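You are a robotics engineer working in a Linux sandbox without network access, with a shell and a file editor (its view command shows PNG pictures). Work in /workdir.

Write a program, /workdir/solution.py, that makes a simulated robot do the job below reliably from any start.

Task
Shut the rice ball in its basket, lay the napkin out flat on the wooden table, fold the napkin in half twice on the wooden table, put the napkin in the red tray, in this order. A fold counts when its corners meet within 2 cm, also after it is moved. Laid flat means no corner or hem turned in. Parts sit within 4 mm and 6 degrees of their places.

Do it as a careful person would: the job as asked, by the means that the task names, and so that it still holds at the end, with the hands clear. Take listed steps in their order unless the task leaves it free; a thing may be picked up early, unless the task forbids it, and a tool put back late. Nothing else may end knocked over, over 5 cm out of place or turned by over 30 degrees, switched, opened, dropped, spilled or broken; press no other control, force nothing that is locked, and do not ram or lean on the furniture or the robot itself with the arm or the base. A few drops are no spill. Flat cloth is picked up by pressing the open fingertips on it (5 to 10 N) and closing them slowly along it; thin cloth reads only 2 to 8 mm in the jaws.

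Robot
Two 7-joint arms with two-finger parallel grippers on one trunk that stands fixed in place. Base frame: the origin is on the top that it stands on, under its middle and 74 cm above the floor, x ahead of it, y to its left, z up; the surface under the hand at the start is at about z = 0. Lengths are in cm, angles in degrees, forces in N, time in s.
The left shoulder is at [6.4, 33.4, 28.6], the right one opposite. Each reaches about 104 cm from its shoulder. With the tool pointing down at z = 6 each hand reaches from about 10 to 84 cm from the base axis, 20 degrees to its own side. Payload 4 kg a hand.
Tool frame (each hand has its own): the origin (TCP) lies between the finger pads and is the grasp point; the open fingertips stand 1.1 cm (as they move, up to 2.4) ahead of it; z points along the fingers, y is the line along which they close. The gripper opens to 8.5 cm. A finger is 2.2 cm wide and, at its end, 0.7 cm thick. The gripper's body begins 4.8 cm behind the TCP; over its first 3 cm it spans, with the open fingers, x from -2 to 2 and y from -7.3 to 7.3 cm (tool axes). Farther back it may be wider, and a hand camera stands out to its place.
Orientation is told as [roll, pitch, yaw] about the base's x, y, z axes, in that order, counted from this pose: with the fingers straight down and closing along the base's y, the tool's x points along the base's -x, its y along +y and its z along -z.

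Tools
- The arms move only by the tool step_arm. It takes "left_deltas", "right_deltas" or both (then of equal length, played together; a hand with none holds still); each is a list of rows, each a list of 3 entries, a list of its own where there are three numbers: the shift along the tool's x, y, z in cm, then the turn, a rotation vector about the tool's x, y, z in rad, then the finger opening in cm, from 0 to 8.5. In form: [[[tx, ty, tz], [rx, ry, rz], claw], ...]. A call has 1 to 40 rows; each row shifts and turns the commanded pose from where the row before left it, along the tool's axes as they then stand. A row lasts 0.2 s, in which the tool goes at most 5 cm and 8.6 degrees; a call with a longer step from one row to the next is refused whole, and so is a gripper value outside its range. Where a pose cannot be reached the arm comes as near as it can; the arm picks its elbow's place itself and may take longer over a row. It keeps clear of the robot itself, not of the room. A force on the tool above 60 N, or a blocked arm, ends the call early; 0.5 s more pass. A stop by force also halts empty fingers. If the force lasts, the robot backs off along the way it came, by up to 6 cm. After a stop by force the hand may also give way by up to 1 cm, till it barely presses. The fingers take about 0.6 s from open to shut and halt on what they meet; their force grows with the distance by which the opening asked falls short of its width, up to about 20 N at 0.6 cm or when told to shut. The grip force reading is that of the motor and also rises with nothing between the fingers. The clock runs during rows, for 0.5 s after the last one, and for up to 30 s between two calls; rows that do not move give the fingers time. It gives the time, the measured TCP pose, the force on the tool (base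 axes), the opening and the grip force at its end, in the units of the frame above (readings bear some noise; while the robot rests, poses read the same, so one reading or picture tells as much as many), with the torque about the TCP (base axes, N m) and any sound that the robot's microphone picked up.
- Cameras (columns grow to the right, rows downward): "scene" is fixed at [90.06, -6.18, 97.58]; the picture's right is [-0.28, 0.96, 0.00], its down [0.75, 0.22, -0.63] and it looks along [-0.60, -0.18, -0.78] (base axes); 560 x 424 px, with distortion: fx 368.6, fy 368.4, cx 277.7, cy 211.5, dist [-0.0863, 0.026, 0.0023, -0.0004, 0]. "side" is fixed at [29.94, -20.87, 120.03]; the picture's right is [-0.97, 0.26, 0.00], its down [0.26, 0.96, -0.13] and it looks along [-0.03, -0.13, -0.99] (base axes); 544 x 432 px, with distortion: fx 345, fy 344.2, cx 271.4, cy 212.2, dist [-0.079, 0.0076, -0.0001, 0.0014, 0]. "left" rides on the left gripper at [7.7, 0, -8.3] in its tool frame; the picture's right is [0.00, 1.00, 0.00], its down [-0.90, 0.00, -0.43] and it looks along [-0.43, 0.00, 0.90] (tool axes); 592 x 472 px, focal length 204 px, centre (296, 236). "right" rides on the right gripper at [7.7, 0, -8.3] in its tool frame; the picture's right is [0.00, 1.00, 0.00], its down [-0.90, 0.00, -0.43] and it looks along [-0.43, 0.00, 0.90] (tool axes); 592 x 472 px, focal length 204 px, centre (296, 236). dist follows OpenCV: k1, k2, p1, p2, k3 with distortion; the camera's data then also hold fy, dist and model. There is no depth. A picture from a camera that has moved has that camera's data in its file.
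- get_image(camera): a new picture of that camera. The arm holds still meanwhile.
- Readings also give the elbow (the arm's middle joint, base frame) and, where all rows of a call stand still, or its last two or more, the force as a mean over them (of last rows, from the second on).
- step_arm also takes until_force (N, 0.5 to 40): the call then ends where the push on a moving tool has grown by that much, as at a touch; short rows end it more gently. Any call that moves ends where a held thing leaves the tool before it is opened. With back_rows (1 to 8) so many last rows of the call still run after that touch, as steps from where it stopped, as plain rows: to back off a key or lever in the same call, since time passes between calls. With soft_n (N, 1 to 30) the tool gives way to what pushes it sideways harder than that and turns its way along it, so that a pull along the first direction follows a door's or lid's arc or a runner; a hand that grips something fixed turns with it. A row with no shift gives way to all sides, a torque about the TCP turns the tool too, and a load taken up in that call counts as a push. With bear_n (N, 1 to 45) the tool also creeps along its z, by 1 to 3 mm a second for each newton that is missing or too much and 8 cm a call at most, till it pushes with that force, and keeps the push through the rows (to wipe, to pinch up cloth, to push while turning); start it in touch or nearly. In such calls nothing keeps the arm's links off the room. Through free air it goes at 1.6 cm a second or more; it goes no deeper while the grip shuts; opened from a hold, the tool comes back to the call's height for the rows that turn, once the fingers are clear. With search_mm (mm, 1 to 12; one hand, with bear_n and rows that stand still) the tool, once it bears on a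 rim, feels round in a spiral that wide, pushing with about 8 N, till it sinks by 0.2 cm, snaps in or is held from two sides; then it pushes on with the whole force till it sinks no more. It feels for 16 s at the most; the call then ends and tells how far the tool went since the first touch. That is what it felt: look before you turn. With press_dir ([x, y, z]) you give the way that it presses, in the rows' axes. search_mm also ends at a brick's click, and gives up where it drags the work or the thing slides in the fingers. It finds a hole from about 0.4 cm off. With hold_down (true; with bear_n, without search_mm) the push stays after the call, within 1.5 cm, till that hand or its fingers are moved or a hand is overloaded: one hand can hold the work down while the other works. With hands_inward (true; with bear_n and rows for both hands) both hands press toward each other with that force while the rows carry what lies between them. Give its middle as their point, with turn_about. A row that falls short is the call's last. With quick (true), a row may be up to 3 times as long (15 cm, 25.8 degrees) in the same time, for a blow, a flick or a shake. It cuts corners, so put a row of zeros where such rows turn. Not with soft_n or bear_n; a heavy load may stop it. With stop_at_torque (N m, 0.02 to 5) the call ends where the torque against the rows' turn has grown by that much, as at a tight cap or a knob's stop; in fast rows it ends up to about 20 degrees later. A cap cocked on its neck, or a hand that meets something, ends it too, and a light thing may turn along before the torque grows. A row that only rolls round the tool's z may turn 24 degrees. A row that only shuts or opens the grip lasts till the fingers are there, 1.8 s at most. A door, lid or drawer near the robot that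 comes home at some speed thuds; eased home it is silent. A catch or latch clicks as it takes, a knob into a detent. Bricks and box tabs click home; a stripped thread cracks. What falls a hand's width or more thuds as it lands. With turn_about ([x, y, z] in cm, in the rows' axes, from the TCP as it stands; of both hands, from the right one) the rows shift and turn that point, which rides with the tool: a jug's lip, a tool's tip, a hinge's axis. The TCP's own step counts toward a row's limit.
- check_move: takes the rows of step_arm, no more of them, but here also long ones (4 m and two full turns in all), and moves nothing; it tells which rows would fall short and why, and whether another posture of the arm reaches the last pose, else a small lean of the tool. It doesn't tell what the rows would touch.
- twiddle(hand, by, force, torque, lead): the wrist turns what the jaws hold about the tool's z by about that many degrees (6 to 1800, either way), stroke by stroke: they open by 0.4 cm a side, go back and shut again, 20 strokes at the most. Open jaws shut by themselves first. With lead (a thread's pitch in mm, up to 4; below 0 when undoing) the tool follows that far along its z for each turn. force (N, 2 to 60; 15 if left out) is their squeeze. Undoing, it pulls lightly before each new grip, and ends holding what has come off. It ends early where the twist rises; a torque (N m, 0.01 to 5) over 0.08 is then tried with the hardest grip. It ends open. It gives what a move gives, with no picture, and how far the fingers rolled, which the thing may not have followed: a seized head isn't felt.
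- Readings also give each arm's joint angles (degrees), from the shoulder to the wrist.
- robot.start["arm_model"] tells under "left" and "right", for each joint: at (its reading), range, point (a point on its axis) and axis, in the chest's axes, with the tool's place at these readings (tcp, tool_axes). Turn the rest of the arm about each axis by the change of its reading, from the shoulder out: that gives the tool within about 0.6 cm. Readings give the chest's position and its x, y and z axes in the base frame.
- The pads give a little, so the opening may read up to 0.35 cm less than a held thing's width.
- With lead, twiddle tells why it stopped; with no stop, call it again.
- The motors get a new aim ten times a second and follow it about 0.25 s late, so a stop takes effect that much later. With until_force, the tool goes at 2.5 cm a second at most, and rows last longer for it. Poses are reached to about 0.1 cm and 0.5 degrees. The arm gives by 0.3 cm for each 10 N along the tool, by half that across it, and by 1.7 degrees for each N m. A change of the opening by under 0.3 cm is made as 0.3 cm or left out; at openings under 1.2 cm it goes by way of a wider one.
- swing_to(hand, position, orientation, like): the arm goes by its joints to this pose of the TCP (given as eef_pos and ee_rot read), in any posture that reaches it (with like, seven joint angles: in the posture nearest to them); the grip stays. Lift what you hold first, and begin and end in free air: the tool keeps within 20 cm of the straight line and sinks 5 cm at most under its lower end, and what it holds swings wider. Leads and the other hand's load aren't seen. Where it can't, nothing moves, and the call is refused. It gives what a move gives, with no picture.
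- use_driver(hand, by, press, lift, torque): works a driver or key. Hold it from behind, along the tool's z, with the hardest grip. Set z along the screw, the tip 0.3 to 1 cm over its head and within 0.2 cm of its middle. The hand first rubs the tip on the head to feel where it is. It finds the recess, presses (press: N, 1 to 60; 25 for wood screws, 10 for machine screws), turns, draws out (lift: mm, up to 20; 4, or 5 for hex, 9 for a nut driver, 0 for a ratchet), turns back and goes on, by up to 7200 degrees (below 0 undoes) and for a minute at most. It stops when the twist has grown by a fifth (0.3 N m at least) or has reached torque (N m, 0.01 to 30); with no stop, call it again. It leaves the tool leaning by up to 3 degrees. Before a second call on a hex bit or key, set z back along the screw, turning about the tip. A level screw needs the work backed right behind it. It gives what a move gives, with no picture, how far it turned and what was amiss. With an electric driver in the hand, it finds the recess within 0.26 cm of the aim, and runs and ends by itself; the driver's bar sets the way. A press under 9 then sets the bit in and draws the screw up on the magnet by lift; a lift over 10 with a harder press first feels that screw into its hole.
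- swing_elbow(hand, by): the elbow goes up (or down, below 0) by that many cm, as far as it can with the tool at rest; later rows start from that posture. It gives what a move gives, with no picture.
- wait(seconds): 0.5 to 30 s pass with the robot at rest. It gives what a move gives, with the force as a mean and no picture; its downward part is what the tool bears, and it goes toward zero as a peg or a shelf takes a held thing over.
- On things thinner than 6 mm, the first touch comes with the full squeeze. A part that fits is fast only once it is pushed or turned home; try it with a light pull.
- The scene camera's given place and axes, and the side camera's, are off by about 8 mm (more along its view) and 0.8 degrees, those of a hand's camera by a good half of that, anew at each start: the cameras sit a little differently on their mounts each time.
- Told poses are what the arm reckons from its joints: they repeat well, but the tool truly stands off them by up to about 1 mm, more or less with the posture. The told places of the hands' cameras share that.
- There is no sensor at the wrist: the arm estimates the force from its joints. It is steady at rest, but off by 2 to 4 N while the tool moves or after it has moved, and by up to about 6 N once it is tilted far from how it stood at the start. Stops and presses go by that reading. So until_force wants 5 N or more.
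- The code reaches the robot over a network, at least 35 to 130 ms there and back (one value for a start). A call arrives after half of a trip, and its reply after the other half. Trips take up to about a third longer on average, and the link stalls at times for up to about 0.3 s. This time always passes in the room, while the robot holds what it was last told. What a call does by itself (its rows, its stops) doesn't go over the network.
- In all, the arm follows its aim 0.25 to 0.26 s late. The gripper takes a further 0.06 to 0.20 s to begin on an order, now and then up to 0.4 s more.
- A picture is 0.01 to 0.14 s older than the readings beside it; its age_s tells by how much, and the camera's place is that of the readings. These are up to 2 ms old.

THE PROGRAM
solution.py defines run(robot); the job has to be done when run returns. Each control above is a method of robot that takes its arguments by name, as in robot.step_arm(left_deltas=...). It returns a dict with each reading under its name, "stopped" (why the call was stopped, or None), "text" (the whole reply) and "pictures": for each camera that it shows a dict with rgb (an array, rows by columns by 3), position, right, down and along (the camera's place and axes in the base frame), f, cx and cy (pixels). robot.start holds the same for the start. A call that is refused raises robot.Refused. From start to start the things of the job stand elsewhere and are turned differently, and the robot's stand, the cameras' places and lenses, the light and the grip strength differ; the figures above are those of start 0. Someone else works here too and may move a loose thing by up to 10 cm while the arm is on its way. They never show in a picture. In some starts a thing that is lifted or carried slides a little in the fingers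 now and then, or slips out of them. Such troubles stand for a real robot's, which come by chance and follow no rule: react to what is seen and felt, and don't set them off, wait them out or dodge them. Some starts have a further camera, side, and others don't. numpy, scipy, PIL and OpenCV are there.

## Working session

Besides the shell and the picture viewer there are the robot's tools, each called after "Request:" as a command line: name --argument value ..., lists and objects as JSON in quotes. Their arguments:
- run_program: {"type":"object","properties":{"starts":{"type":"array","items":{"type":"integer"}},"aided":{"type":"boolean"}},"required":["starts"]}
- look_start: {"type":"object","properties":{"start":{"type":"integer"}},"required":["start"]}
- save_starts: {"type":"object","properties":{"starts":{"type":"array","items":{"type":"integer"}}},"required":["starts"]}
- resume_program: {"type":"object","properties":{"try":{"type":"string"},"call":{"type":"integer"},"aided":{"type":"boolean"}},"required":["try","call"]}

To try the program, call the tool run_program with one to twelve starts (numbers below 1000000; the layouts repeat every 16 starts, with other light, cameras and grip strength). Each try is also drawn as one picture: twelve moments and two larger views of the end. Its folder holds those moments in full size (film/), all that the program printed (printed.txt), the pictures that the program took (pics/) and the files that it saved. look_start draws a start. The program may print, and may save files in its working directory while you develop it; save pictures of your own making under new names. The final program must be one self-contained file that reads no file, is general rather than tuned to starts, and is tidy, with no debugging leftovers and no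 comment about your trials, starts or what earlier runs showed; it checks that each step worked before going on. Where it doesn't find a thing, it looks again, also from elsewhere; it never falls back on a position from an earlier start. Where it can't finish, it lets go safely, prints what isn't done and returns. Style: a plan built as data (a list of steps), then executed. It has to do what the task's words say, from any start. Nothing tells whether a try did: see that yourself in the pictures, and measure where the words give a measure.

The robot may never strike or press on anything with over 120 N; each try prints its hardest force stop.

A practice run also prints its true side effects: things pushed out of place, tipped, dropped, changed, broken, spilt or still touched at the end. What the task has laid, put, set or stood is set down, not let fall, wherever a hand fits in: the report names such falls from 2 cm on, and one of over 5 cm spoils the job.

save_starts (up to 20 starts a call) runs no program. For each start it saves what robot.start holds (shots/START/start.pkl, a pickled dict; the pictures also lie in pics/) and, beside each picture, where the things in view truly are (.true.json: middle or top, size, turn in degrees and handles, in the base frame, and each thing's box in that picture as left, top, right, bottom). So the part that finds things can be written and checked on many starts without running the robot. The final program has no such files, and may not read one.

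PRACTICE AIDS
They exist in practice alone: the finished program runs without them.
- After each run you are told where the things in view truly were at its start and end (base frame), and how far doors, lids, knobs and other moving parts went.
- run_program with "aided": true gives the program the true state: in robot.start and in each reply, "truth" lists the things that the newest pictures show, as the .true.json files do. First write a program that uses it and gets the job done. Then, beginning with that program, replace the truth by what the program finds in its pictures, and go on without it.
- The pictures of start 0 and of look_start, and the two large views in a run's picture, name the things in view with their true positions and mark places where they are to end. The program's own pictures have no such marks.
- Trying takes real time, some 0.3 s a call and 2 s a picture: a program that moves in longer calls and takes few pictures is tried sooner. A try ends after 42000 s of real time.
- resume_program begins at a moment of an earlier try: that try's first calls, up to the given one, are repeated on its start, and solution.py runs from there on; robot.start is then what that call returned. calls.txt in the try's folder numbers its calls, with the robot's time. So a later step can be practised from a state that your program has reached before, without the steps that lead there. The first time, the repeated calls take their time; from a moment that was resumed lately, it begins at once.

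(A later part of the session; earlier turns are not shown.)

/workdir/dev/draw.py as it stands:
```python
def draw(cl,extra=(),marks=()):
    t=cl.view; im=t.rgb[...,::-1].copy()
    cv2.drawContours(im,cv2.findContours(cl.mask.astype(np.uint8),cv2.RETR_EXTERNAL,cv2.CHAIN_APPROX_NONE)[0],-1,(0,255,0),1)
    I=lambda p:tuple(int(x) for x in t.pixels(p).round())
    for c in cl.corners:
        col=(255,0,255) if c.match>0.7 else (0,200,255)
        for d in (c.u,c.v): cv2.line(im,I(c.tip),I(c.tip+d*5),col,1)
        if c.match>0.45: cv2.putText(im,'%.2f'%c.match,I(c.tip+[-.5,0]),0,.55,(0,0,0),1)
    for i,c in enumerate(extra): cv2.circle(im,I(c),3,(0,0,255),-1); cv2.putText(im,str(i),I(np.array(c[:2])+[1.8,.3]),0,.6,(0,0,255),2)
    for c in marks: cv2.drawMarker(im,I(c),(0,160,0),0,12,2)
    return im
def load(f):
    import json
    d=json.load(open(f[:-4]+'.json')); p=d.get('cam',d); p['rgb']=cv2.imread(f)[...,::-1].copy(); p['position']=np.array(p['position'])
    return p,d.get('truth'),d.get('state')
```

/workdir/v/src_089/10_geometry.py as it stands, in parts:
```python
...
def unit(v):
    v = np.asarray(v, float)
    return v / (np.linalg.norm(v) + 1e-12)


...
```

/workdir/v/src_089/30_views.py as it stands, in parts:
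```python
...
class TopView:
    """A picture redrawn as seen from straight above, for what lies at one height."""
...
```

```bash
cd /workdir; cp -r src v/src_090; cat src/10_geometry.py src/20_rig.py
```

```text
from collections import namedtuple

import cv2
import numpy as np
from scipy.ndimage import gaussian_filter1d, maximum_filter1d
from scipy.optimize import least_squares
from scipy.spatial.transform import Rotation

# ---------------------------------------------------------------- geometry

HANDS = ("left", "right")
SIDE = {"left": 1, "right": -1}
OTHER = {"left": "right", "right": "left"}
TOOL_DOWN = np.diag([-1.0, 1.0, -1.0])
CAMERA_ON_TOOL = np.array([7.7, 0.0, -8.3])
WRIST_TO_TCP = 31.0
SHUT_TIP = 2.45          # how far the shut fingertips stand ahead of the TCP
FINGER_WIDTH = 2.2
FINGER_THICKNESS = 0.7
FINGERTIP_EDGES = np.array([[-1.1, 0.0, 1.1], [0.96, 0.0, 1.1]])     # of the open jaws, far from the camera and near it


class Failed(Exception):
    """A step cannot be finished."""


def unit(v):
    v = np.asarray(v, float)
    return v / (np.linalg.norm(v) + 1e-12)


def dist(a, b):
    return float(np.linalg.norm(np.asarray(a, float) - np.asarray(b, float)))


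def heading(v):
    return float(np.degrees(np.arctan2(v[1], v[0])))


def toward(degrees):
    return np.array([np.cos(np.radians(degrees)), np.sin(np.radians(degrees))])


def left_of(v):
    return np.array([-v[1], v[0]])


def cross(a, b):
    return a[..., 0] * b[..., 1] - a[..., 1] * b[..., 0]


def wrap(angle, period=360.0):
    return (angle + period / 2) % period - period / 2


class Pose(namedtuple("Pose", "p yaw lean")):
    """TCP place, heading, and the fingers' lean as a level vector in degrees."""

    @classmethod
    def of(cls, p, turn):
        """The pose that a rotation makes of the one with the fingers straight down."""
        down = turn.apply([0.0, 0.0, -1.0])
        at = cls(np.array(p, float), 0.0, unit(down[:2]) * np.degrees(np.arccos(np.clip(-down[2], -1.0, 1.0))))
        return at._replace(yaw=heading((at.tilt.inv() * turn).apply([1.0, 0.0, 0.0])))

    @property
    def tilt(self):
        return Rotation.from_rotvec([self.lean[1], -self.lean[0], 0.0], degrees=True)

    @property
    def turn(self):
        return self.tilt * Rotation.from_euler("z", self.yaw, degrees=True)

    @property
    def axes(self):
        return self.turn.as_matrix() @ TOOL_DOWN

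    @property
    def camera(self):
        return self.p + self.axes @ CAMERA_ON_TOOL

    @property
    def tips(self):
        return self.p + self.axes[:, 2] * SHUT_TIP

    def shifted(self, xy=(0.0, 0.0), z=0.0):
        return self._replace(p=self.p + np.r_[xy, z])

    def at_height(self, z):
        return self._replace(p=np.r_[self.p[:2], z])


def pose(xy, z, yaw, lean=(0.0, 0.0)):
    return Pose(np.r_[np.asarray(xy, float)[:2], z], float(yaw), np.asarray(lean, float))


def tip_pose(xy, height, yaw, lean=(0.0, 0.0)):
    """The pose that has the shut fingertips over xy, that high above the table."""
    at = pose(xy, height, yaw, lean)
    edge = FINGER_WIDTH / 2 * abs(at.axes[2, 0]) + FINGER_THICKNESS * abs(at.axes[2, 1])
    return at._replace(p=at.p - at.axes[:, 2] * SHUT_TIP + [0.0, 0.0, edge])


# ---------------------------------------------------------------- the arms

class Arm:
    """Kinematics of one arm, from the model that the robot reports."""

    def __init__(self, start, hand):
        model = start["arm_model"][hand]
        origin, frame = np.array(start["chest position"]), np.array(start["chest axes"])
        self.zero = np.array(model["at"], float)
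        self.points = origin + np.array(model["point"]) @ frame
        self.axes = np.array([unit(a) for a in np.array(model["axis"]) @ frame])
        self.tcp = origin + np.array(model["tcp"]) @ frame
        self.tool = (np.array(model["tool_axes"]) @ frame).T
        self.base = self.points[0, :2]
        self.shoulder = np.r_[self.base, self.points[1, 2]]

    def forward(self, joints):
        turn, shift = np.eye(3), np.zeros(3)
        steps = Rotation.from_rotvec(self.axes * (joints - self.zero)[:, None], degrees=True)
        for step, point in zip(steps.as_matrix(), self.points):
            shift = shift + turn @ (point - step @ point)
            turn = turn @ step
        return turn @ self.tcp + shift, turn @ self.tool

    def bearing(self, p):
        return heading(np.asarray(p)[:2] - self.base)

    def elbow(self, at):
        """The wrist's and the elbow's place for a pose, with the elbow straight above the line to the wrist."""
        wrist = at.p - at.axes[:, 2] * WRIST_TO_TCP
        out = wrist - self.shoulder
        far, upper, fore = np.linalg.norm(out), dist(*self.points[[1, 3]]), dist(*self.points[[3, 5]])
        rise = np.arcsin(out[2] / far) + np.arccos(np.clip((upper ** 2 + far ** 2 - fore ** 2) / (2 * upper * far), -1, 1))
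        return wrist, self.shoulder + upper * np.r_[unit(out[:2]) * np.cos(rise), np.sin(rise)]

    def stop(self, at):
        """The heading at which the last joint would stand at its stop."""
        wrist, elbow = self.elbow(at)
        out = unit(wrist[:2] - self.base)
        forearm = np.r_[out * max((wrist - elbow)[:2] @ out, 10.0), wrist[2] - elbow[2]]
        return heading(out) + wrap(heading(at.tilt.inv().apply(forearm)) - heading(out))

    def unwind(self, at):
        """The same pose, its heading counted within the range of the last joint."""
        stop = self.stop(at)
        return at._replace(yaw=stop + (at.yaw - stop) % 360.0)

    def wrist_room(self, at):
        """Degrees left before the last joint's stop; the heading is taken as it is counted."""
        return 175.0 - abs(at.yaw - self.stop(at) - 180.0)

    def cramped(self, at):
        """Whether the wrist is too near the shoulder, or the elbow swings out toward the walls behind and on the left."""
        wrist, elbow = self.elbow(at)
        reach = (elbow - self.shoulder)[:2] @ unit(wrist[:2] - self.base)
        return dist(wrist, self.shoulder) < 25.5 or reach < -9.0 or elbow[1] > abs(self.base[1]) + 1.5

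    def posture(self, at, near, swivel):
        """Joint angles for a pose, near the given ones, with the third joint at that swivel."""
        goal = at.axes

        def miss(free):
            p, axes = self.forward(np.insert(free, 2, swivel))
            return np.r_[p - at.p, 20.0 * Rotation.from_matrix(axes @ goal.T).as_rotvec()]

        return np.insert(least_squares(miss, np.delete(near, 2), max_nfev=30).x, 2, swivel)

    def upright_posture(self, at):
        """Joint angles for a pose with the elbow straight above the line to the hand."""
        at, sense = self.unwind(at), self.axes[0, 2]
        near = [sense * self.bearing(at.p), 25.0, 0.0, 95.0, 0.0, 60.0, sense * (at.yaw - self.stop(at) - 180.0)]
        return self.posture(at, near, 0.0)


class Rig:
    """Moves the hands through poses in the base frame and keeps the last readings."""

    def __init__(self, robot):
        self.robot = robot
        self.state = robot.start
        self.arms = {h: Arm(robot.start, h) for h in HANDS}
        self.asked = {h: min(8.5, self.gap(h)) if self.gap(h) > 1.0 else 0.0 for h in HANDS}
        self.mounts = {h: np.zeros(3) for h in HANDS}

    def gap(self, hand):
        return self.state[hand + "_finger_gap"]

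    def force(self, hand):
        return np.array(self.state.get(hand + "_mean force", self.state[hand + "_force"]))

    def pose(self, hand):
        at = Pose.of(self.state[hand + "_eef_pos"], Rotation.from_euler("xyz", self.state[hand + "_ee_rot"], degrees=True))
        arm = self.arms[hand]
        counted = arm.stop(at) + 180.0 + arm.axes[0, 2] * self.state[hand + "_joint angles"][6]
        return at._replace(yaw=counted + wrap(at.yaw - counted))

    def picture(self, camera):
        picture = self.robot.get_image(camera=camera)["pictures"][camera]
        if camera not in HANDS: return picture  #DEV
        return dict(remounted(picture, self.mounts[camera]), gap=self.gap(camera))

    def wait(self, seconds):
        self.state = self.robot.wait(seconds=seconds)

    def play(self, rows, **options):
        """Runs rows for one or both hands; tells whether they ran without a stop."""
        count = len(next(iter(rows.values())))
        for i in range(0, count, 40):
            part = {h + "_deltas": r[i:i + 40] for h, r in rows.items()}
            self.state = self.robot.step_arm(**part, **options)
            if self.state["stopped"]:
                return False
        return True

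    def fingers(self, hands, gaps, drifts=None, **options):
        """Steps the fingers through the given openings; a hand with a drift moves that far in step with them."""
        rows = {}
        for hand in hands:
            shares = np.diff([self.asked[hand], *gaps]) / (gaps[-1] - self.asked[hand] or 1.0)
            shift = np.r_[(drifts or {}).get(hand, np.zeros(2)), 0.0][:3] @ self.pose(hand).axes
            rows[hand] = [[(share * shift).tolist(), [0.0] * 3, float(gap)] for share, gap in zip(shares, gaps)]
            self.asked[hand] = float(gaps[-1])
        return self.play(rows, **options)

    def rows(self, ways, speed):
        """Rows along waypoints, in step for all hands given and eased at both ends."""
        knots = {h: np.array([np.r_[w.p, w.yaw, w.lean] for w in [self.pose(h), *map(self.arms[h].unwind, way)]])
                 for h, way in ways.items()}
        legs = 1e-3
        for k in knots.values():
            d = np.diff(k, axis=0)
            shift = np.linalg.norm(d[:, :3], axis=1) / speed
            coupling = np.sqrt(1.0 + np.radians(np.linalg.norm(k[:, 4:], axis=1).max()) / 2)
            turn = np.linalg.norm(d[:, 3:], axis=1) * coupling / 8.3
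            legs = np.maximum(legs, np.maximum(shift, turn))
        marks = np.r_[0.0, np.cumsum(legs)]
        count = 1
        while True:
            pace = np.minimum(np.minimum(np.arange(count), np.arange(count)[::-1]) + 1, 3) / 3.0
            if pace.sum() >= marks[-1]:
                break
            count += 1
        along = np.r_[0.0, np.cumsum(pace)] / pace.sum() * marks[-1]
        rows = {}
        for hand, k in knots.items():
            line = np.array([np.interp(along, marks, column) for column in k.T]).T
            poses = [Pose(v[:3], v[3], v[4:]) for v in line]
            rows[hand] = [[(a.axes.T @ (b.p - a.p)).tolist(),
                           Rotation.from_matrix(a.axes.T @ b.axes).as_rotvec().tolist(),
                           self.asked[hand]] for a, b in zip(poses, poses[1:])]
        return rows

    def arrived(self, hand, goal):
        now = self.pose(hand)
        return dist(now.p, goal.p) < 1.0 and np.trace(now.axes.T @ goal.axes) > 2.99

    def sweep(self, ways, speed=4.0, gap=None, **options):
        """Moves through waypoints (speed in cm a row); tells whether the hands arrived."""
        if gap is not None:
            self.asked.update({h: float(gap) for h in ways})
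        self.play(self.rows(ways, speed), **options)
        return all(self.arrived(h, way[-1]) for h, way in ways.items())

    def go(self, hand, *way, **options):
        return self.sweep({hand: way}, **options)

    def elbow_sag(self, hand):
        """How far the elbow stands off the upright plane through shoulder and wrist."""
        arm, now = self.arms[hand], self.pose(hand)
        out = unit((now.p - now.axes[:, 2] * WRIST_TO_TCP)[:2] - arm.base)
        return abs(cross(out, np.array(self.state[hand + "_elbow"][:2]) - arm.base))

    def raise_elbow(self, hand):
        if self.elbow_sag(hand) > 7.0:
            self.state = self.robot.swing_elbow(hand=hand, by=20.0)

    def swing(self, hand, at, joints):
        """Takes the arm by its joints to a pose in that posture; tells whether it could."""
        turn = at.turn.as_euler("xyz", degrees=True)
        try:
            self.state = self.robot.swing_to(hand=hand, position=at.p.tolist(), orientation=turn.tolist(), like=joints.tolist())
        except self.robot.Refused:
            return False
        return True

    def tuck_elbow(self, hand):
        """Swivels the elbow inward, ahead of a move that lets it drift outward."""
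        at = self.pose(hand)
        self.swing(hand, at, self.arms[hand].posture(at, self.state[hand + "_joint angles"], 20.0))

    def plain_way(self, hand, goal):
        """Whether the hand can go straight to the pose with no risk of the elbow drifting aside."""
        arm, now = self.arms[hand], self.pose(hand)
        swing = wrap(arm.bearing(goal.p) - arm.bearing(now.p))
        return abs(swing) < 60.0 and abs(goal.yaw - now.yaw - swing) < 100.0 and self.elbow_sag(hand) < 8.0

    def travel(self, hand, goal, gap=None, over=14.0):
        """Takes an empty hand to a pose through free air, with its elbow upright."""
        arm, now = self.arms[hand], self.pose(hand)
        goal = arm.unwind(goal)
        top = goal.at_height(max(goal.p[2], over))
        way = [now.at_height(over)] if now.p[2] < over - 1.0 else []
        if not self.plain_way(hand, goal):
            if way:
                self.go(hand, *way)
            way = []
            if not self.swing(hand, top, arm.upright_posture(top)):
                self.raise_elbow(hand)
        return self.go(hand, *way, top, goal, speed=4.8, gap=gap)

    def travel_all(self, goals, gap=None, over=10.0):
        """Takes empty hands to their poses: together where the way is plain, else one after the other."""
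        goals = {h: self.arms[h].unwind(g) for h, g in goals.items()}
        if len(goals) > 1 and all(self.plain_way(h, g) for h, g in goals.items()):
            ways = {h: [at.at_height(max(over, at.p[2])) for at in (self.pose(h), g)] + [g] for h, g in goals.items()}
            if self.sweep(ways, 4.8, gap=gap):
                return True
        order = sorted(goals, key=lambda h: -min(dist(self.pose(other).p[:2], goals[h].p[:2]) for other in HANDS if other != h))
        late = [h for h in order if not self.travel(h, goals[h], gap=gap, over=over)]
        return all([self.travel(h, goals[h], gap=gap, over=over) for h in late])

    def rise(self, hands, by=9.0):
        self.sweep({h: [self.pose(h).shifted(z=by)] for h in hands})

    def pick_yaw(self, hand, xy, yaw, turn=0.0, later=()):
        """The heading or its opposite, whichever leaves the wrist room, also after a turn at the later places."""
        arm, now = self.arms[hand], self.pose(hand).yaw

        def worth(choice):
            first = arm.unwind(pose(xy, 5.0, choice))
            rooms = [arm.wrist_room(at) for at in [first] + [pose(place, 5.0, first.yaw + turn) for place in later]]
            return min(*rooms, 45.0) - 0.05 * abs(first.yaw - now), first.yaw

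        return max(worth(yaw), worth(yaw + 180.0))[1]

    def reachable(self, hand, xy, height, yaw, level=True):
        """A fingertip pose that leans, if need be, to keep the wrist off the arm's own column.

        With level, it leans only so that both open fingertips stay equally high; else the fingers point backward.
        """
        arm = self.arms[hand]
        way = toward(yaw) * np.sign((arm.base - np.asarray(xy)[:2]) @ toward(yaw)) if level else toward(180.0)
        for lean in range(0, 31, 2):
            at = tip_pose(xy, height, yaw, way * lean)
            if not arm.cramped(at):
                break
        return at

    def free_yaw(self, hand, xy, multiple=1):
        """The heading nearest to the present one that leaves the wrist room over xy."""
        arm, now = self.arms[hand], self.pose(hand).yaw
        free = [yaw for yaw in range(-180, 541, multiple) if arm.wrist_room(pose(xy, 5.0, yaw)) > 35.0]
        return min(free, key=lambda yaw: abs(yaw - now))

    def look_pose(self, hand, xy, height, yaw=None, lean=3.0):
        """The pose that has the hand's camera at that height over xy, or as little beyond it as the arm needs."""
        arm, yaw = self.arms[hand], self.free_yaw(hand, xy) if yaw is None else yaw
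        at = pose(xy, height, yaw, -lean * toward(yaw))
        at = at._replace(p=at.p - at.axes @ CAMERA_ON_TOOL)
        further = [at.shifted(step * unit(xy - arm.base + (5.0, 0.0))) for step in range(25)]
        return next((at for at in further if not arm.cramped(at)), further[0])
```

```bash
cd /workdir && cat src/30_views.py src/32_things_view.py src/35_cloth_view.py
```

```text
# ---------------------------------------------------------------- pictures

def camera_axes(picture):
    return np.array([picture["right"], picture["down"], picture["along"]], float)


def project(picture, points):
    """Pixels of points in the base frame."""
    q = (np.asarray(points, float) - picture["position"]) @ camera_axes(picture).T
    depth = np.maximum(q[..., 2], 1e-3)
    x, y = q[..., 0] / depth, q[..., 1] / depth
    if "dist" in picture:
        k1, k2, p1, p2, k3 = picture["dist"]
        r2 = np.minimum(x * x + y * y, 2.0)
        k = 1 + r2 * (k1 + r2 * (k2 + r2 * k3))
        x, y = (x * k + 2 * p1 * x * y + p2 * (r2 + 2 * x * x),
                y * k + p1 * (r2 + 2 * y * y) + 2 * p2 * x * y)
    return np.stack([picture["f"] * x + picture["cx"],
                     picture.get("fy", picture["f"]) * y + picture["cy"]], -1)


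def remounted(picture, shift):
    """The picture with its camera shifted in the camera's own axes."""
    return dict(picture, position=picture["position"] + shift @ camera_axes(picture))


def mount_error(picture, at, gap):
    """How far a hand camera truly stands off its told place, in its own axes.

    It is read from the dark shapes of the wide open fingertips in front of bare wood.
    """
    left, top = int(picture["cx"]) - 120, int(picture["cy"]) + 10
    light = cv2.resize(picture["rgb"][top:top + 70, left:left + 240].mean(-1), None, fx=4, fy=4,
                       interpolation=cv2.INTER_CUBIC)
    parts = cv2.connectedComponents((light < 0.7 * np.median(light[:, 320:640])).astype(np.uint8))[1]
    columns, rows = [], []
    for foot, inner in ((parts[-1, :300], np.max), (parts[-1, -300:], np.min)):
        if not foot.any():
            return None
        down, across = np.nonzero(parts == np.bincount(foot[foot > 0]).argmax())
        columns.append((inner(across) / 4 + left - picture["cx"]) / picture["f"])
        rows.append((down.min() / 4 + top - picture["cy"]) / picture["f"])
    if not 0.55 < columns[1] - columns[0] < 0.85 or abs(rows[1] - rows[0]) > 0.015:
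        return None
    far, near = (at.p + FINGERTIP_EDGES @ at.axes.T - picture["position"]) @ camera_axes(picture).T
    ahead = far[2] - gap / (columns[1] - columns[0])
    return np.array([far[0] - np.mean(columns) * (far[2] - ahead), near[1] - np.mean(rows) * (near[2] - ahead), ahead])


def behind_gripper(picture, pixels):
    """Whether the hand's own fingers or body cover these pixels of its camera."""
    out = abs(pixels[..., 0] - picture["cx"]) / picture["f"] - picture["gap"] / 24.6
    down = (pixels[..., 1] - picture["cy"]) / picture["f"] - 0.05 - 0.007 * picture["gap"]
    return (down > 0.35) | ((down > 0.0) & (out > -0.05 - 0.2 * down) & (out < 0.18 + 1.5 * down))


def sample(image, pixels):
    pixels = np.asarray(pixels, np.float32)
    flat = pixels.reshape(-1, pixels.shape[-2], 2) if pixels.ndim > 2 else pixels.reshape(1, -1, 2)
    values = cv2.remap(image, flat[..., 0], flat[..., 1], cv2.INTER_LINEAR, borderMode=cv2.BORDER_REPLICATE)
    return values.reshape(pixels.shape[:-1] + image.shape[2:])


class TopView:
    """A picture redrawn as seen from straight above, for what lies at one height."""

    def __init__(self, picture, centre, half, z=0.1, step=0.1):
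        self.picture, self.step = picture, step
        self.origin = np.asarray(centre, float)[:2] - half
        rows, columns = np.mgrid[0:int(2 * half / step), 0:int(2 * half / step)]
        self.grid = self.origin + np.stack([rows, columns], -1) * step
        pixels = project(picture, np.dstack([self.grid, np.full(rows.shape, z)])).astype(np.float32)
        height, width = picture["rgb"].shape[:2]
        self.seen = ((pixels > 0) & (pixels < [width - 1, height - 1])).all(-1) & ~behind_gripper(picture, pixels)
        self.rgb = cv2.remap(picture["rgb"], pixels[..., 0], pixels[..., 1], cv2.INTER_CUBIC,
                             borderMode=cv2.BORDER_REPLICATE)
        smooth = cv2.GaussianBlur(self.rgb.astype(np.float32), (0, 0), 1.0) + 6.0
        self.light = smooth.mean(-1)
        self.warmth = np.log(smooth[..., 0] / smooth[..., 2])
        self.redness = np.log(smooth[..., 0] / smooth[..., 1])

    def place(self, pixels):
        return self.origin + np.asarray(pixels, float)[..., ::-1] * self.step

    def pixels(self, places):
        return ((np.asarray(places, float)[..., :2] - self.origin) / self.step)[..., ::-1]

    def at(self, image, places):
        return sample(image.astype(np.float32), self.pixels(places))

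    def morph(self, mask, operation, radius):
        disc = cv2.getStructuringElement(cv2.MORPH_ELLIPSE, (2 * max(1, round(radius / self.step)) + 1,) * 2)
        return cv2.morphologyEx(mask.astype(np.uint8), operation, disc) > 0

    def distance_from(self, mask):
        return cv2.distanceTransform((~mask).astype(np.uint8), cv2.DIST_L2, 5) * self.step

    def band(self, inner, outer):
        """A kernel that averages over a ring, and the angle of each of its cells."""
        reach = int(outer / self.step) + 1
        x, y = np.mgrid[-reach:reach + 1, -reach:reach + 1] * self.step
        weight = np.clip(np.minimum(np.hypot(x, y) - inner, outer - np.hypot(x, y)) / self.step + 0.5, 0, 1)
        return weight / weight.sum(), np.arctan2(y, x)

    def mean(self, image, inner, outer):
        return cv2.filter2D(image.astype(np.float32), -1, self.band(inner, outer)[0])

    def roundness(self, inner, outer):
        """From -1 to 1, how well the edges in a ring around each place run along that ring."""
        slopes = np.array([np.gradient(layer, self.step) for layer in (np.log(self.light), self.warmth)])
        xx, yy, xy = ((slopes[:, i] * slopes[:, k]).sum(0) for i, k in ((0, 0), (1, 1), (0, 1)))
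        weight, angle = self.band(inner, outer)
        power = (xx + yy + 0.05) / np.maximum(self.seen, 1e-6)
        return (cv2.filter2D((xx - yy) / power, -1, weight * np.cos(2 * angle))
                + cv2.filter2D(2 * xy / power, -1, weight * np.sin(2 * angle)))

    def peak(self, score, least):
        """The middle of the highest hill of the score, if it is that high."""
        if score.max() < least:
            return None
        top = self.grid.reshape(-1, 2)[score.argmax()]
        weight = np.maximum(score - 0.8 * score.max(), 0) * (np.linalg.norm(self.grid - top, axis=-1) < 0.8)
        return (self.grid * weight[..., None]).sum((0, 1)) / weight.sum()

    def outline(self, mask):
        """The border of the mask's largest part, anticlockwise, a point every millimetre."""
        contours = cv2.findContours(mask.astype(np.uint8), cv2.RETR_EXTERNAL, cv2.CHAIN_APPROX_NONE)[0]
        points = self.place(max(contours, key=cv2.contourArea)[:, 0])
        if cross(points, np.roll(points, -1, 0)).sum() < 0:
            points = points[::-1]
        points = gaussian_filter1d(points, 1.5, axis=0, mode="wrap")
        points = np.vstack([points, points[:1]])
        run = np.r_[0.0, np.cumsum(np.linalg.norm(np.diff(points, axis=0), axis=1))]
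        marks = np.arange(0.0, run[-1], 0.1)
        return np.c_[np.interp(marks, run, points[:, 0]), np.interp(marks, run, points[:, 1])]


def filled_part(mask, weights):
    """The connected part of the mask that holds most of the weights, holes filled."""
    count, labels = cv2.connectedComponents(mask.astype(np.uint8))
    part = np.zeros(mask.shape, np.uint8)
    if count > 1:
        best = 1 + np.argmax(np.bincount(labels.ravel(), weights.ravel(), count)[1:])
        contours = cv2.findContours((labels == best).astype(np.uint8), cv2.RETR_EXTERNAL, cv2.CHAIN_APPROX_NONE)[0]
        cv2.drawContours(part, contours, -1, 1, -1)
    return part > 0


def fit_line(points):
    """A point on the line through the points, and its direction from first to last."""
    middle = points.mean(0)
    way = np.linalg.svd(points - middle, full_matrices=False)[2][0]
    return middle, way if way @ (points[-1] - points[0]) > 0 else -way


# ---------------------------------------------------------------- seeing the table and what stands on it

BALL_RADIUS, BALL_MIDDLE = 2.65, 2.2
BASKET_RIM, BASKET_FLOOR = 8.0, 3.4
LID_RADIUS, LID_TOP, KNOB_RADIUS, KNOB_TOP = 4.7, 3.8, 1.1, 6.0
LID_SEAT = 4.6           # height of the lid's lower edge when it sits on the basket
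BOARD = 1.0              # thickness of the board that things may stand on
TRAY, TRAY_RIM, TRAY_FLOOR = 25.0, 2.0, 0.4
TABLE_LENGTH = 139.0


class Tray(namedtuple("Tray", "middle turn")):
    """Where the tray stands and how it is turned."""

    def covers(self, places, margin=0.0):
        sides = np.array([toward(self.turn), toward(self.turn + 90.0)])
        return abs((places - self.middle) @ sides.T).max(-1) < TRAY / 2 + margin

    def rim_pose(self, z):
        """The pose that has the middle of its right-hand rim between the jaws."""
        return pose(self.middle - toward(self.turn + 90.0) * (TRAY / 2 - 0.2), z, self.turn + 180.0)


class Table(namedtuple("Table", "front left")):
    """The x of the table's front edge and the y of its left end."""

    @property
    def right(self):
        return self.left - TABLE_LENGTH

    def holds(self, places, margin=0.0):
        x, y = places[..., 0], places[..., 1]
        return (x < self.front + margin) & (y < self.left + margin) & (y > self.right - margin)

    def wood(self, picture):
        """Warmth, redness and light of the bare top in a picture."""
        view = TopView(picture, picture["position"], 30.0, 0.0, 0.5)
        top = view.seen & self.holds(view.grid) & (view.warmth > 0.2) & (view.redness < 0.5)
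        if not top.any():
            raise Failed("the table is not in view")
        return [np.median(layer[top]) for layer in (view.warmth, view.redness, view.light)]


def find_table(picture):
    """The table's edges, seen from above its front left part: the floor is darker than the wood, the wall paler."""
    view = TopView(picture, picture["position"], 50.0, 0.0, 0.25)
    ahead, across = np.moveaxis(view.grid - picture["position"][:2], -1, 0)
    under = (abs(ahead + 3.0) < 12.0) & (abs(across) < 30.0) & (view.redness < 0.5)
    warmth, light = np.percentile(view.warmth[under], 60), np.median(view.light[under])
    midway = abs(across + 4.0) < 20.0
    wood = view.seen & np.where(midway, view.light > 0.72 * light, (view.warmth > warmth - 0.2) & (view.light > 0.55 * light))
    top = filled_part(view.morph(view.morph(wood, cv2.MORPH_OPEN, 0.5), cv2.MORPH_CLOSE, 1.0), under)
    fronts = np.where(top, view.grid[..., 0], -1e3).max(0)[midway[0]]
    ends = np.where(top, view.grid[..., 1], -1e3).max(1)[abs(ahead[:, 0] + 2.0) < 9.0]
    edges = np.array([np.median(fronts), np.median(ends)])
    steady = min(np.mean(abs(fronts - edges[0]) < 1.0), np.mean(abs(ends - edges[1]) < 1.0)) > 0.5
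    return Table(*(edges - (0.15, 0.6))) if steady and abs(edges - picture["position"][:2]).max() < 42.0 else None


def front_edge(picture, table, ys):
    """The x of the table's front edge, from a picture that shows it bare at these y."""
    xs = table.front + np.arange(-1.5, 1.5, 0.05)
    points = np.stack([*np.meshgrid(xs, ys), np.zeros((len(ys), len(xs)))], -1)
    colours = np.log(sample(picture["rgb"].astype(np.float32), project(picture, points)) + 20.0)
    change = np.linalg.norm(gaussian_filter1d(np.median(colours, axis=0), 3.0, axis=0, order=1), axis=1)
    return float(xs[change.argmax()])


def find_tray(picture, table, centre, half):
    view = TopView(picture, centre, half, TRAY_RIM, 0.15)
    red = view.seen & table.holds(view.grid, 6.0) & (view.redness > table.wood(picture)[1] + 0.4)
    red = filled_part(view.morph(red, cv2.MORPH_CLOSE, 0.6), red)
    if red.sum() < 100:
        return None
    middle, sides, turn = cv2.minAreaRect(view.outline(red).astype(np.float32))
    return Tray(np.array(middle), wrap(turn, 90.0)) if np.abs(np.subtract(sides, TRAY)).max() < 2.0 else None


def find_ball(picture, table, centre, half, foot=BOARD / 2):
    """A round, pale, bright patch with nothing blue in it."""
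    view = TopView(picture, centre, half, foot + BALL_MIDDLE + 0.6)
    warmth, _, light = table.wood(picture)
    pale = (abs(view.warmth - warmth + 0.38) < 0.24) & (view.light > 0.6 * light)
    fits = table.holds(view.grid, 2.0) & (view.mean(pale, -1.0, BALL_RADIUS - 0.6) > 0.8)
    return view.peak(view.roundness(BALL_RADIUS - 0.25, BALL_RADIUS + 0.25) * fits, 0.33)


def knob_contrast(view):
    """How much darker and redder each place is than the ring around it."""
    shade = view.redness - 0.5 * np.log(view.light)
    return view.mean(shade, -1.0, KNOB_RADIUS - 0.2) - view.mean(shade, KNOB_RADIUS + 0.7, KNOB_RADIUS + 1.7)


def find_lid(picture, table, centre, half, foot=BOARD / 2):
    """The place of the knob: a small dark round in the middle of a large one."""
    knobs = TopView(picture, centre, half, foot + KNOB_TOP - 0.3)
    discs = TopView(picture, centre, half, foot + LID_TOP)
    disc = cv2.dilate(discs.roundness(LID_RADIUS - 0.25, LID_RADIUS + 0.25), np.ones((13, 13)))
    warm = knobs.mean(knobs.warmth, -1.0, 3.0) > table.wood(picture)[0] - 0.25
    fits = table.holds(knobs.grid, 1.0) & warm & (disc > 0.25) & (knob_contrast(knobs) > 0.15)
    return knobs.peak(knobs.roundness(KNOB_RADIUS - 0.2, KNOB_RADIUS + 0.2) * fits, 0.4)


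def find_basket(picture, table, centre, half):
    """A wicker-coloured ring with no knob in its middle."""
    view = TopView(picture, centre, half, BASKET_RIM)
    knob = cv2.dilate(knob_contrast(TopView(picture, centre, half, KNOB_TOP)) *
                      (view.mean(view.warmth, 2.6, 3.4) < view.mean(view.warmth, -1.0, 2.0) + 0.1), np.ones((15, 15)))
    warm = view.mean(view.warmth, 3.3, 3.9) > table.wood(picture)[0] - 0.05
    return view.peak(view.roundness(3.5, 4.1) * (table.holds(view.grid, 1.0) & warm & (knob < 0.15)), 0.3)


def board_under(picture, table, place, radius):
    """The share of a circle round a thing that runs over the board, and the heading toward that share."""
    view = TopView(picture, place, radius + 8.0, BOARD)
    warmth, _, light = table.wood(picture)
    board = view.morph((abs(view.warmth - warmth + 0.45) < 0.2) & (view.light > 0.6 * light), cv2.MORPH_OPEN, 0.4)
    ring = np.array([toward(a) for a in range(0, 360, 5)])
    on_board = view.at(board, place + ring * radius) > 0.5
    return float(on_board.mean()), heading(ring[on_board].sum(0))


# ---------------------------------------------------------------- seeing the napkin

NAPKIN = 35.0            # side of the napkin
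CHECK = NAPKIN / 20      # side of one of its checks

# u and v run along the two edges; match tells how well the checks fit a true corner that lies
# flat, and blue which of the two edges has a blue stripe along it.
Corner = namedtuple("Corner", "tip u v match blue")


class Cloth:
    """The napkin as one top view shows it."""

    def __init__(self, view, mask):
        self.view, self.mask = view, mask
        self.outline = view.outline(mask)
        self.area = mask.sum() * view.step ** 2
        self.middle = view.grid[mask].mean(0)
        self.depth = view.distance_from(~mask)
        self.corners = sorted(self.find_corners(), key=lambda c: -c.match)

    @classmethod
    def find(cls, view, allowed, least, glossy):
        """The blue checks and the pale ones among them, told by their colour from the wood and from gleams on the tray."""
        usable = view.seen & allowed
        lit = usable & (view.light > 45)
        if lit.sum() < 500:
            return None
        wood = np.percentile(view.warmth[lit], 85)
        blue = view.morph(usable & (view.warmth < wood - 0.95) & (view.rgb[..., 2] > 45), cv2.MORPH_OPEN, 0.2)
        if blue.sum() * view.step ** 2 < least / 5:
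            return None
        away = view.distance_from(blue)
        core = view.morph(blue, cv2.MORPH_CLOSE, 2.0)
        white = np.percentile(view.warmth[core], 85)
        around = (lit & (away > 3.5) & (away < 8.0) & (abs(view.warmth - wood) < 0.3)).astype(np.float32)
        window = (int(20 / view.step),) * 2
        local = (cv2.blur(view.warmth * around, window) + 1e-3 * wood) / (cv2.blur(around, window) + 1e-3)
        bright = view.light > 0.3 * np.percentile(view.light[core], 85)
        pale = usable & (view.warmth < (white + local) / 2) & (away < 3.2) & (bright | core)
        pale &= ~glossy | (view.redness < np.percentile(view.redness[core], 85) + 0.06)
        mask = filled_part(view.morph(pale, cv2.MORPH_OPEN, 0.2), blue)
        return cls(view, mask) if mask.sum() * view.step ** 2 > least else None

    def inside(self, places):
        """How far inside the outline the places lie."""
        return self.view.at(self.depth, places)

    def weave(self, tip, u, v, size=5.2):
        """How well the checks fit those of a corner at tip, and which edges are blue."""
        a, b = np.meshgrid(*[np.arange(0.3, size, 0.2)] * 2, indexing="ij")
        seen = -self.view.at(self.view.warmth, tip + a[..., None] * u + b[..., None] * v)
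        seen = unit(seen - seen.mean())
        fits = []
        for blue in ((0, 0), (0, 1), (1, 0), (1, 1)):
            p, q = (b // CHECK + blue[0]) % 2, (a // CHECK + blue[1]) % 2
            model = 0.25 * (p + q) + 0.5 * p * q
            fits.append((float((unit(model - model.mean()) * seen).sum()), blue))
        return max(fits)

    def find_corners(self):
        line, count = self.outline, len(self.outline)
        ahead, behind = np.roll(line, -25, 0) - line, line - np.roll(line, 25, 0)
        turn = np.degrees(np.arctan2(cross(behind, ahead), (behind * ahead).sum(1)))
        for i in np.flatnonzero((turn > 45) & (turn == maximum_filter1d(turn, 31, mode="wrap"))):
            a, u = fit_line(line[(i + np.arange(6, 50)) % count])
            b, v = fit_line(line[(i - np.arange(6, 50)) % count])
            angle = np.degrees(np.arctan2(cross(u, v), u @ v))
            if 25 < angle < 140:
                tip = a + u * cross(b - a, v) / cross(u, v)
                tip = tip if dist(tip, line[i]) < 1.0 else line[i]
                match, blue = self.weave(tip, u, v)
                yield Corner(tip, u, v, match - max(0.0, abs(angle - 90) - 28) / 100, blue)

    def quad(self):
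        """The four points of the outline that span the most, anticlockwise."""
        points = self.outline[::2]
        hull = points[np.sort(cv2.convexHull(points.astype(np.float32), returnPoints=False)[:, 0])]
        across = hull[None] - hull[:, None]
        sides = cross(across[:, :, None], across[:, None, :])
        i, k = np.unravel_index(np.argmax(sides.max(2) - sides.min(2)), sides.shape[:2])
        return hull[[i, sides[i, k].argmin(), k, sides[i, k].argmax()]]

    def ends(self):
        """The rear and the front pair of those four points, the left one of each first."""
        corners = sorted(self.quad(), key=lambda p: p[0])
        return [np.array(sorted(pair, key=lambda p: -p[1])) for pair in (corners[:2], corners[2:])]

    def corner_at(self, point, within=1.5):
        near = [c for c in self.corners if dist(c.tip, point) < within]
        return near[0] if near else None
```

```bash
cd /workdir && cat src/65_basket.py
```

```text
# ---------------------------------------------------------------- the rice ball, the basket and its lid

BALL_GRIP = 4.6          # height of the TCP over the foot of a ball that it holds
KNOB_GRIP = 6.6          # and over the lower edge of the lid
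SEEN_FROM = {"rice ball": 24.0, "lid": 26.0, "basket": 27.0}


def find_thing(name, picture, table, centre, half):
    if name == "basket":
        return find_basket(picture, table, centre, half)
    if name == "rice ball":
        return find_ball(picture, table, centre, half)
    for foot in (BOARD / 2, LID_SEAT, BASKET_RIM):
        place = find_lid(picture, table, centre, half, foot)
        if place is not None:
            return place
    return None


def locate(job, name):
    """Where a thing stands, and a picture from straight above it; it is sought all over if need be."""
    for lookout in [None] + job.lookouts():
        if lookout is not None:
            picture = job.picture_over("right", lookout, 44.0)
            seen = {thing: find_thing(thing, picture, job.table, lookout, 28.0) for thing in SEEN_FROM}
            job.places.update({thing: place for thing, place in seen.items() if place is not None})
        place = job.places.pop(name, None)
        for _ in range(3):
            if place is None:
                break
            picture = job.picture_over("right", place, SEEN_FROM[name], lean=0.0)
            guess, place = place, find_thing(name, picture, job.table, place, 13.0)
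            log('   SEEN', name, None if place is None else (place - truth_of(name)) * 10)  #DEV
            if place is not None and dist(place, guess) < 1.5:
                job.places[name] = place
                return place, picture
    raise Failed("the %s is not to be seen" % name)


def grip_yaw(job, name, wanted):
    """A heading for taking a thing: the open jaws clear of the others, and as wanted if it can be."""
    arm, now, place = job.rig.arms["right"], job.rig.pose("right").yaw, job.places[name]
    others = [p for thing, p in job.places.items() if dist(p, place) > 5.0]

    def worth(yaw):
        jaws = place + np.outer(np.linspace(-7.3, 7.3, 9), toward(yaw + 90.0))
        room = min([0.0] + [np.linalg.norm(jaws - other, axis=1).min() - 7.0 for other in others])
        wrist = min([30.0] + [arm.wrist_room(pose(p, 5.0, yaw)) for p in (place, job.places.get("basket", place))])
        askew = 0.0 if wanted is None else abs(wrap(yaw - wanted, 180.0))
        return 50.0 * room + 10.0 * wrist - askew - 0.05 * abs(yaw - now)

    return max(np.arange(-90.0, 400.0, 5.0), key=worth)


def reach_for(job, name, grip, opening):
    """Lowers the open jaws round a thing, if it is still there; tells whether they got there without a touch."""
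    rig = job.rig
    rig.travel("right", grip.at_height(15.0), gap=opening)
    seen = find_thing(name, rig.picture("right"), job.table, grip.p[:2], 6.0)
    if seen is None or dist(seen, grip.p[:2]) > 1.3:
        return None
    rig.go("right", grip, speed=2.5, until_force=7.0)
    return not rig.state["stopped"]


def squeeze_ball(rig):
    """Closes the jaws in the smallest steps that they make, till they just hold the soft ball."""
    for gap in 2 * BALL_RADIUS + np.arange(0.57, -0.8, -0.31):
        rig.fingers(["right"], [gap, gap])
        rig.wait(0.5)
        log('   SQ', float(gap), rig.gap('right'), rig.state['right_grasp_force'])  #DEV
        if rig.state["right_grasp_force"] > 4.0:
            return True
    return False


def set_down(rig, hand):
    """Lowers what the hand holds till it stands on something, and lets go."""
    rig.go(hand, rig.pose(hand).at_height(SHUT_TIP + 1.0), speed=2.5, until_force=6.0)
    rig.fingers([hand], [min(8.5, rig.gap(hand) + 0.6)] * 2)
    rig.rise([hand], 12.0)


def ball_in_basket(job):
    basket, picture = locate(job, "basket")
    ball = find_ball(picture, job.table, basket, 7.0, BASKET_FLOOR)
    return ball is not None and dist(ball, basket) < 1.8


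def put_ball_in_basket(job):
    rig = job.rig
    if "basket" not in job.places:
        locate(job, "basket")
    ball, picture = locate(job, "rice ball")
    share, board = board_under(picture, job.table, ball, BALL_RADIUS + 0.85)
    foot = BOARD * np.clip((share - 0.24) / 0.25, 0.0, 1.0)
    grip = pose(ball, foot + BALL_GRIP, grip_yaw(job, "rice ball", board if 0.15 < share < 0.6 else None))
    log('   BALL share', share, 'foot', float(foot), TRUTH.get('sticky rice ball', {}).get('centre'), TRUTH.get('sticky rice ball', {}).get('tilt'))  #DEV
    if not (reach_for(job, "rice ball", grip, 7.5) and squeeze_ball(rig)):
        rig.go("right", grip.at_height(15.0), gap=7.5)
        return False
    log('   GRIP', rig.asked['right'], rig.gap('right'), rig.state['right_grasp_force'])  #DEV
    rig.go("right", grip.at_height(15.5), speed=3.0)
    for _ in range(3):
        if rig.state["right_grasp_force"] < 2.0:
            break
        over = pose(locate(job, "basket")[0], 15.5, rig.pose("right").yaw)
        rig.go("right", over, speed=3.0)
        if rig.state["right_grasp_force"] < 2.0:
            break
        # Any deeper, the rim would wedge the fingers together and crush the ball.
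        lowest = BASKET_RIM + 2.0 + 0.5 * (rig.gap("right") - 5.2)
        rig.go("right", over.at_height(lowest), speed=0.5, until_force=5.0)
        log('   IN z', rig.pose('right').p[2], rig.state['stopped'], rig.state['right_grasp_force'])  #DEV
        if rig.pose("right").p[2] < lowest + 0.8:
            rig.fingers(["right"], [rig.gap("right") + 0.4] * 2)
            rig.go("right", over, speed=2.0)
            break
        rig.go("right", over, speed=3.0)
    else:
        rig.go("right", grip.at_height(15.5), speed=3.0)
        set_down(rig, "right")
    rig.fingers(["right"], [7.5])
    return ball_in_basket(job)


def holds_lid(rig):
    return abs(rig.gap("right") - 2 * KNOB_RADIUS) < 0.4


def basket_is_shut(job):
    basket = job.places["basket"]
    picture = job.picture_over("right", basket, 29.0, lean=0.0)
    lid = find_lid(picture, job.table, basket, 8.0, LID_SEAT)
    log('   SHUT', None if lid is None else (lid - basket) * 10, TRUTH.get('woven lid', {}).get('centre'), TRUTH.get('woven lid', {}).get('tilt'))  #DEV
    return lid is not None and dist(lid, basket) < 1.2


def seat_lid(job):
    """Lowers the held lid onto the basket and feels it into place."""
    rig = job.rig
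    over = pose(locate(job, "basket")[0], BASKET_RIM + KNOB_GRIP + 3.5, rig.pose("right").yaw)
    rig.go("right", over, over.shifted(z=-2.2), speed=3.0)
    if not holds_lid(rig):
        return False
    seated = LID_SEAT + KNOB_GRIP
    rig.go("right", over.at_height(seated - 1.8), speed=0.5, until_force=6.0)
    touched = bool(rig.state["stopped"])
    log('   SEAT', rig.pose('right').p[2], rig.state['stopped'])  #DEV
    if touched and holds_lid(rig) and rig.pose("right").p[2] > seated + 0.3:
        rig.fingers(["right"], [0.0] * 8, bear_n=8.0, search_mm=8)
        log('   SEAT search', rig.pose('right').p[2], rig.state['stopped'])  #DEV
    if touched and rig.pose("right").p[2] < seated + 1.0:
        return True
    rig.go("right", over, speed=3.0)
    return False


def shut_basket(job):
    rig = job.rig
    lid, picture = locate(job, "lid")
    share, board = board_under(picture, job.table, lid, LID_RADIUS + 1.1)
    grip = pose(lid, KNOB_GRIP + 0.75 * BOARD * min(1.0, share / 0.12),
                grip_yaw(job, "lid", board + 90.0 if share > 0.03 else None))
    log('   LID share', share, TRUTH.get('woven lid', {}).get('centre'), TRUTH.get('woven lid', {}).get('tilt'))  #DEV
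    clear = reach_for(job, "lid", grip, 5.0)
    if clear is None:
        return False
    if not clear:
        rig.go("right", rig.pose("right").shifted(z=0.4))
    rig.fingers(["right"], [0.0] * 3)
    seated = False
    if holds_lid(rig):
        rig.go("right", grip.at_height(BASKET_RIM + KNOB_GRIP + 3.5), speed=3.0)
        seated = any(holds_lid(rig) and seat_lid(job) for _ in range(3))
    if holds_lid(rig) and not seated:
        rig.go("right", grip.at_height(rig.pose("right").p[2]), speed=3.0)
        set_down(rig, "right")
    rig.fingers(["right"], [5.0] * 2)
    rig.rise(["right"], 7.0)
    return seated and basket_is_shut(job)
```

```bash
cd /workdir && grep -n -B8 "MEET 0.80" runs/090_start281/log.txt | cut -c1-200 | grep -E "pic|rise|MEET|corner"; cat dev/rise_data.py | head -40; cat dev/off.py
```

```text
368-#229 pic right
370-#231 pic right
372-   MARK rise (-1,1) 0.00 [21.8,-6.2] 3.10 [[-0.4,0.8,0.1],[-0.8,0.8,0.2],[-0.3,0.4,0.5],[0.0,0.1,0.9]]
374-   MARK corner (-1,1) hue -0.01 steep 0.03 [[-0.2,0.8,0.1],[-0.6,0.8,0.2],[-0.1,0.4,0.5],[0.2,0.1,0.9]]
375:   MEET 0.80 3.10 3.26
"""collect corner_rise events -> v/rise_RUN.pkl"""
exec(open('/workdir/dev/off.py').read())
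import pickle
for run in sys.argv[1:]:
  out=[]
  for d in sorted(glob.glob('runs/%s_*'%run)):
    pics=[]
    for l,pic,cal in events(d):
        if ' pic right' in l: pics.append((pic,{k:list(v) for k,v in cal.items()}))
        if l.startswith('   MARK rise'):
            w=l.split(); ps=[picture_of(*p) for p in pics[-3:]]
            out.append(dict(name=d[-3:]+':'+pics[-1][0][0].split('/p')[-1].split('_')[0],signs=eval(w[2]),floor=float(w[3]),tip=np.array(eval(w[4])),old=float(w[5]),pics=[p[0] for p in ps],truth=ps[-1][1]))
        if l.startswith('   MARK corner') and out and 'hue' not in out[-1]:
            w=l.split(); out[-1].update(hue=float(w[4]),steep=float(w[6]))
        if l.startswith('   MEET'): out[-1]['misfit']=float(l.split()[1])
  pickle.dump(out,open('v/rise_%s.pkl'%run,'wb')); print(run,len(out))
"""offline helpers: exec the built solution; iterate logged views"""
import re,glob,json,os,sys
os.chdir('/workdir')
import subprocess
_src=''.join(open(f).read() for f in sorted(glob.glob('src/*.py')))
_src='\n'.join(l for l in _src.split('\n') if not l.rstrip().endswith('#DEV'))
exec(_src); exec(open('dev/draw.py').read())
def events(d):
    """yields (kind, line, last picture file, mounts)"""
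    cal={'left':[],'right':[]}; pic=None
    for l in open(d+'/log.txt'):
        m=re.match(r'   CAL (\w+) (\[.*\])',l)
        if m: cal[m[1]].append(np.array(eval(m[2]))/10)
        m=re.match(r'#(\d+) pic (\w+)',l)
        if m: pic=(d+'/p%03d_%s.png'%(int(m[1]),m[2]),m[2])
        yield l,pic,cal
def picture_of(pic,cal):
    p,truth,st=load(pic[0]); h=pic[1]
    if h in cal:
        p=dict(remounted(p,np.mean(cal[h][-2:],0) if cal[h] else np.zeros(3)),gap=st[h+'_finger_gap'])
    return p,truth,st
def cloth_of(p,truth,half=26.,z=.1,centre=None,tray=True,least=60.):
    tb=truth['wooden table']['top']; table=Table(tb[0]+39.85,tb[1]+69.5)
    view=TopView(p,truth['napkin']['centre'][:2] if centre is None else centre,half,z); al=table.holds(view.grid,-.1)
    for b in ((6.4,33.4),(6.4,-33.4)): al&=np.linalg.norm(view.grid-b,axis=-1)>7
    tr=Tray(np.array(truth['red tray']['centre'][:2]),truth['red tray']['yaw']).covers(view.grid,.7)
    return Cloth.find(view,al&~tr if tray else al,least,tr)
```

```bash
cd /workdir && python3 dev/rise_data.py 090 && cat > dev/t70.py <<'E'
exec(open('/workdir/dev/off.py').read())
import pickle
E=[e for e in pickle.load(open('v/rise_090.pkl','rb')) if e['name']=='281:231'][0]
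pics=E['pics'][-2:]; out=unit(E['signs']); spot=E['tip']-out
ims=[]
for z in (0.5,3.1):
    ims.append(np.hstack([cv2.resize(TopView(p,spot,4,z,0.05).rgb,None,fx=2,fy=2) for p in pics]))
cv2.imwrite('v/a.png',np.hstack(ims)[...,::-1])
E
python3 dev/t70.py; cat dev/t67.py | head -40
```

```text
090 34
__name__='x'; exec(open('/workdir/dev/t66.py').read())
X=[]
for e in E:
    out=unit(e['signs']); spot=e['tip']-out; ps=e['pics'][1:]
    c=np.array(e['truth']['napkin']['own_corners']); c=c[np.linalg.norm(c[:,:2]-e['tip'],axis=1)<12]
    row=[]
    for sig,eps,lim in ((3,.15,.6),(2,.15,.6),(2,.15,.75)):
        h,q,g=hmap(ps,spot,2.5,sig,eps,e['floor'])
        for back,r in ((.3,1.3),(.5,1.6),(1,2.)):
            v=np.sort(h[(q>lim)&(np.linalg.norm(g-(e['tip']-back*out),axis=-1)<r)]); row.append(v[-10] if len(v)>10 else 9)
    X.append((e['signs']==(1,-1),c[:,2].max()-e['floor'],e['name'],row))
for flat in (True,False):
    Y=sorted(x for x in X if x[0]==flat)
    for _,z,n,row in Y: print(n,'%.1f'%z,' '.join('%.1f'%v for v in row))
    D=np.array([np.array(r)-z for _,z,n,r in Y]); print(np.round(D.mean(0),2),np.round(D.std(0),2))
```

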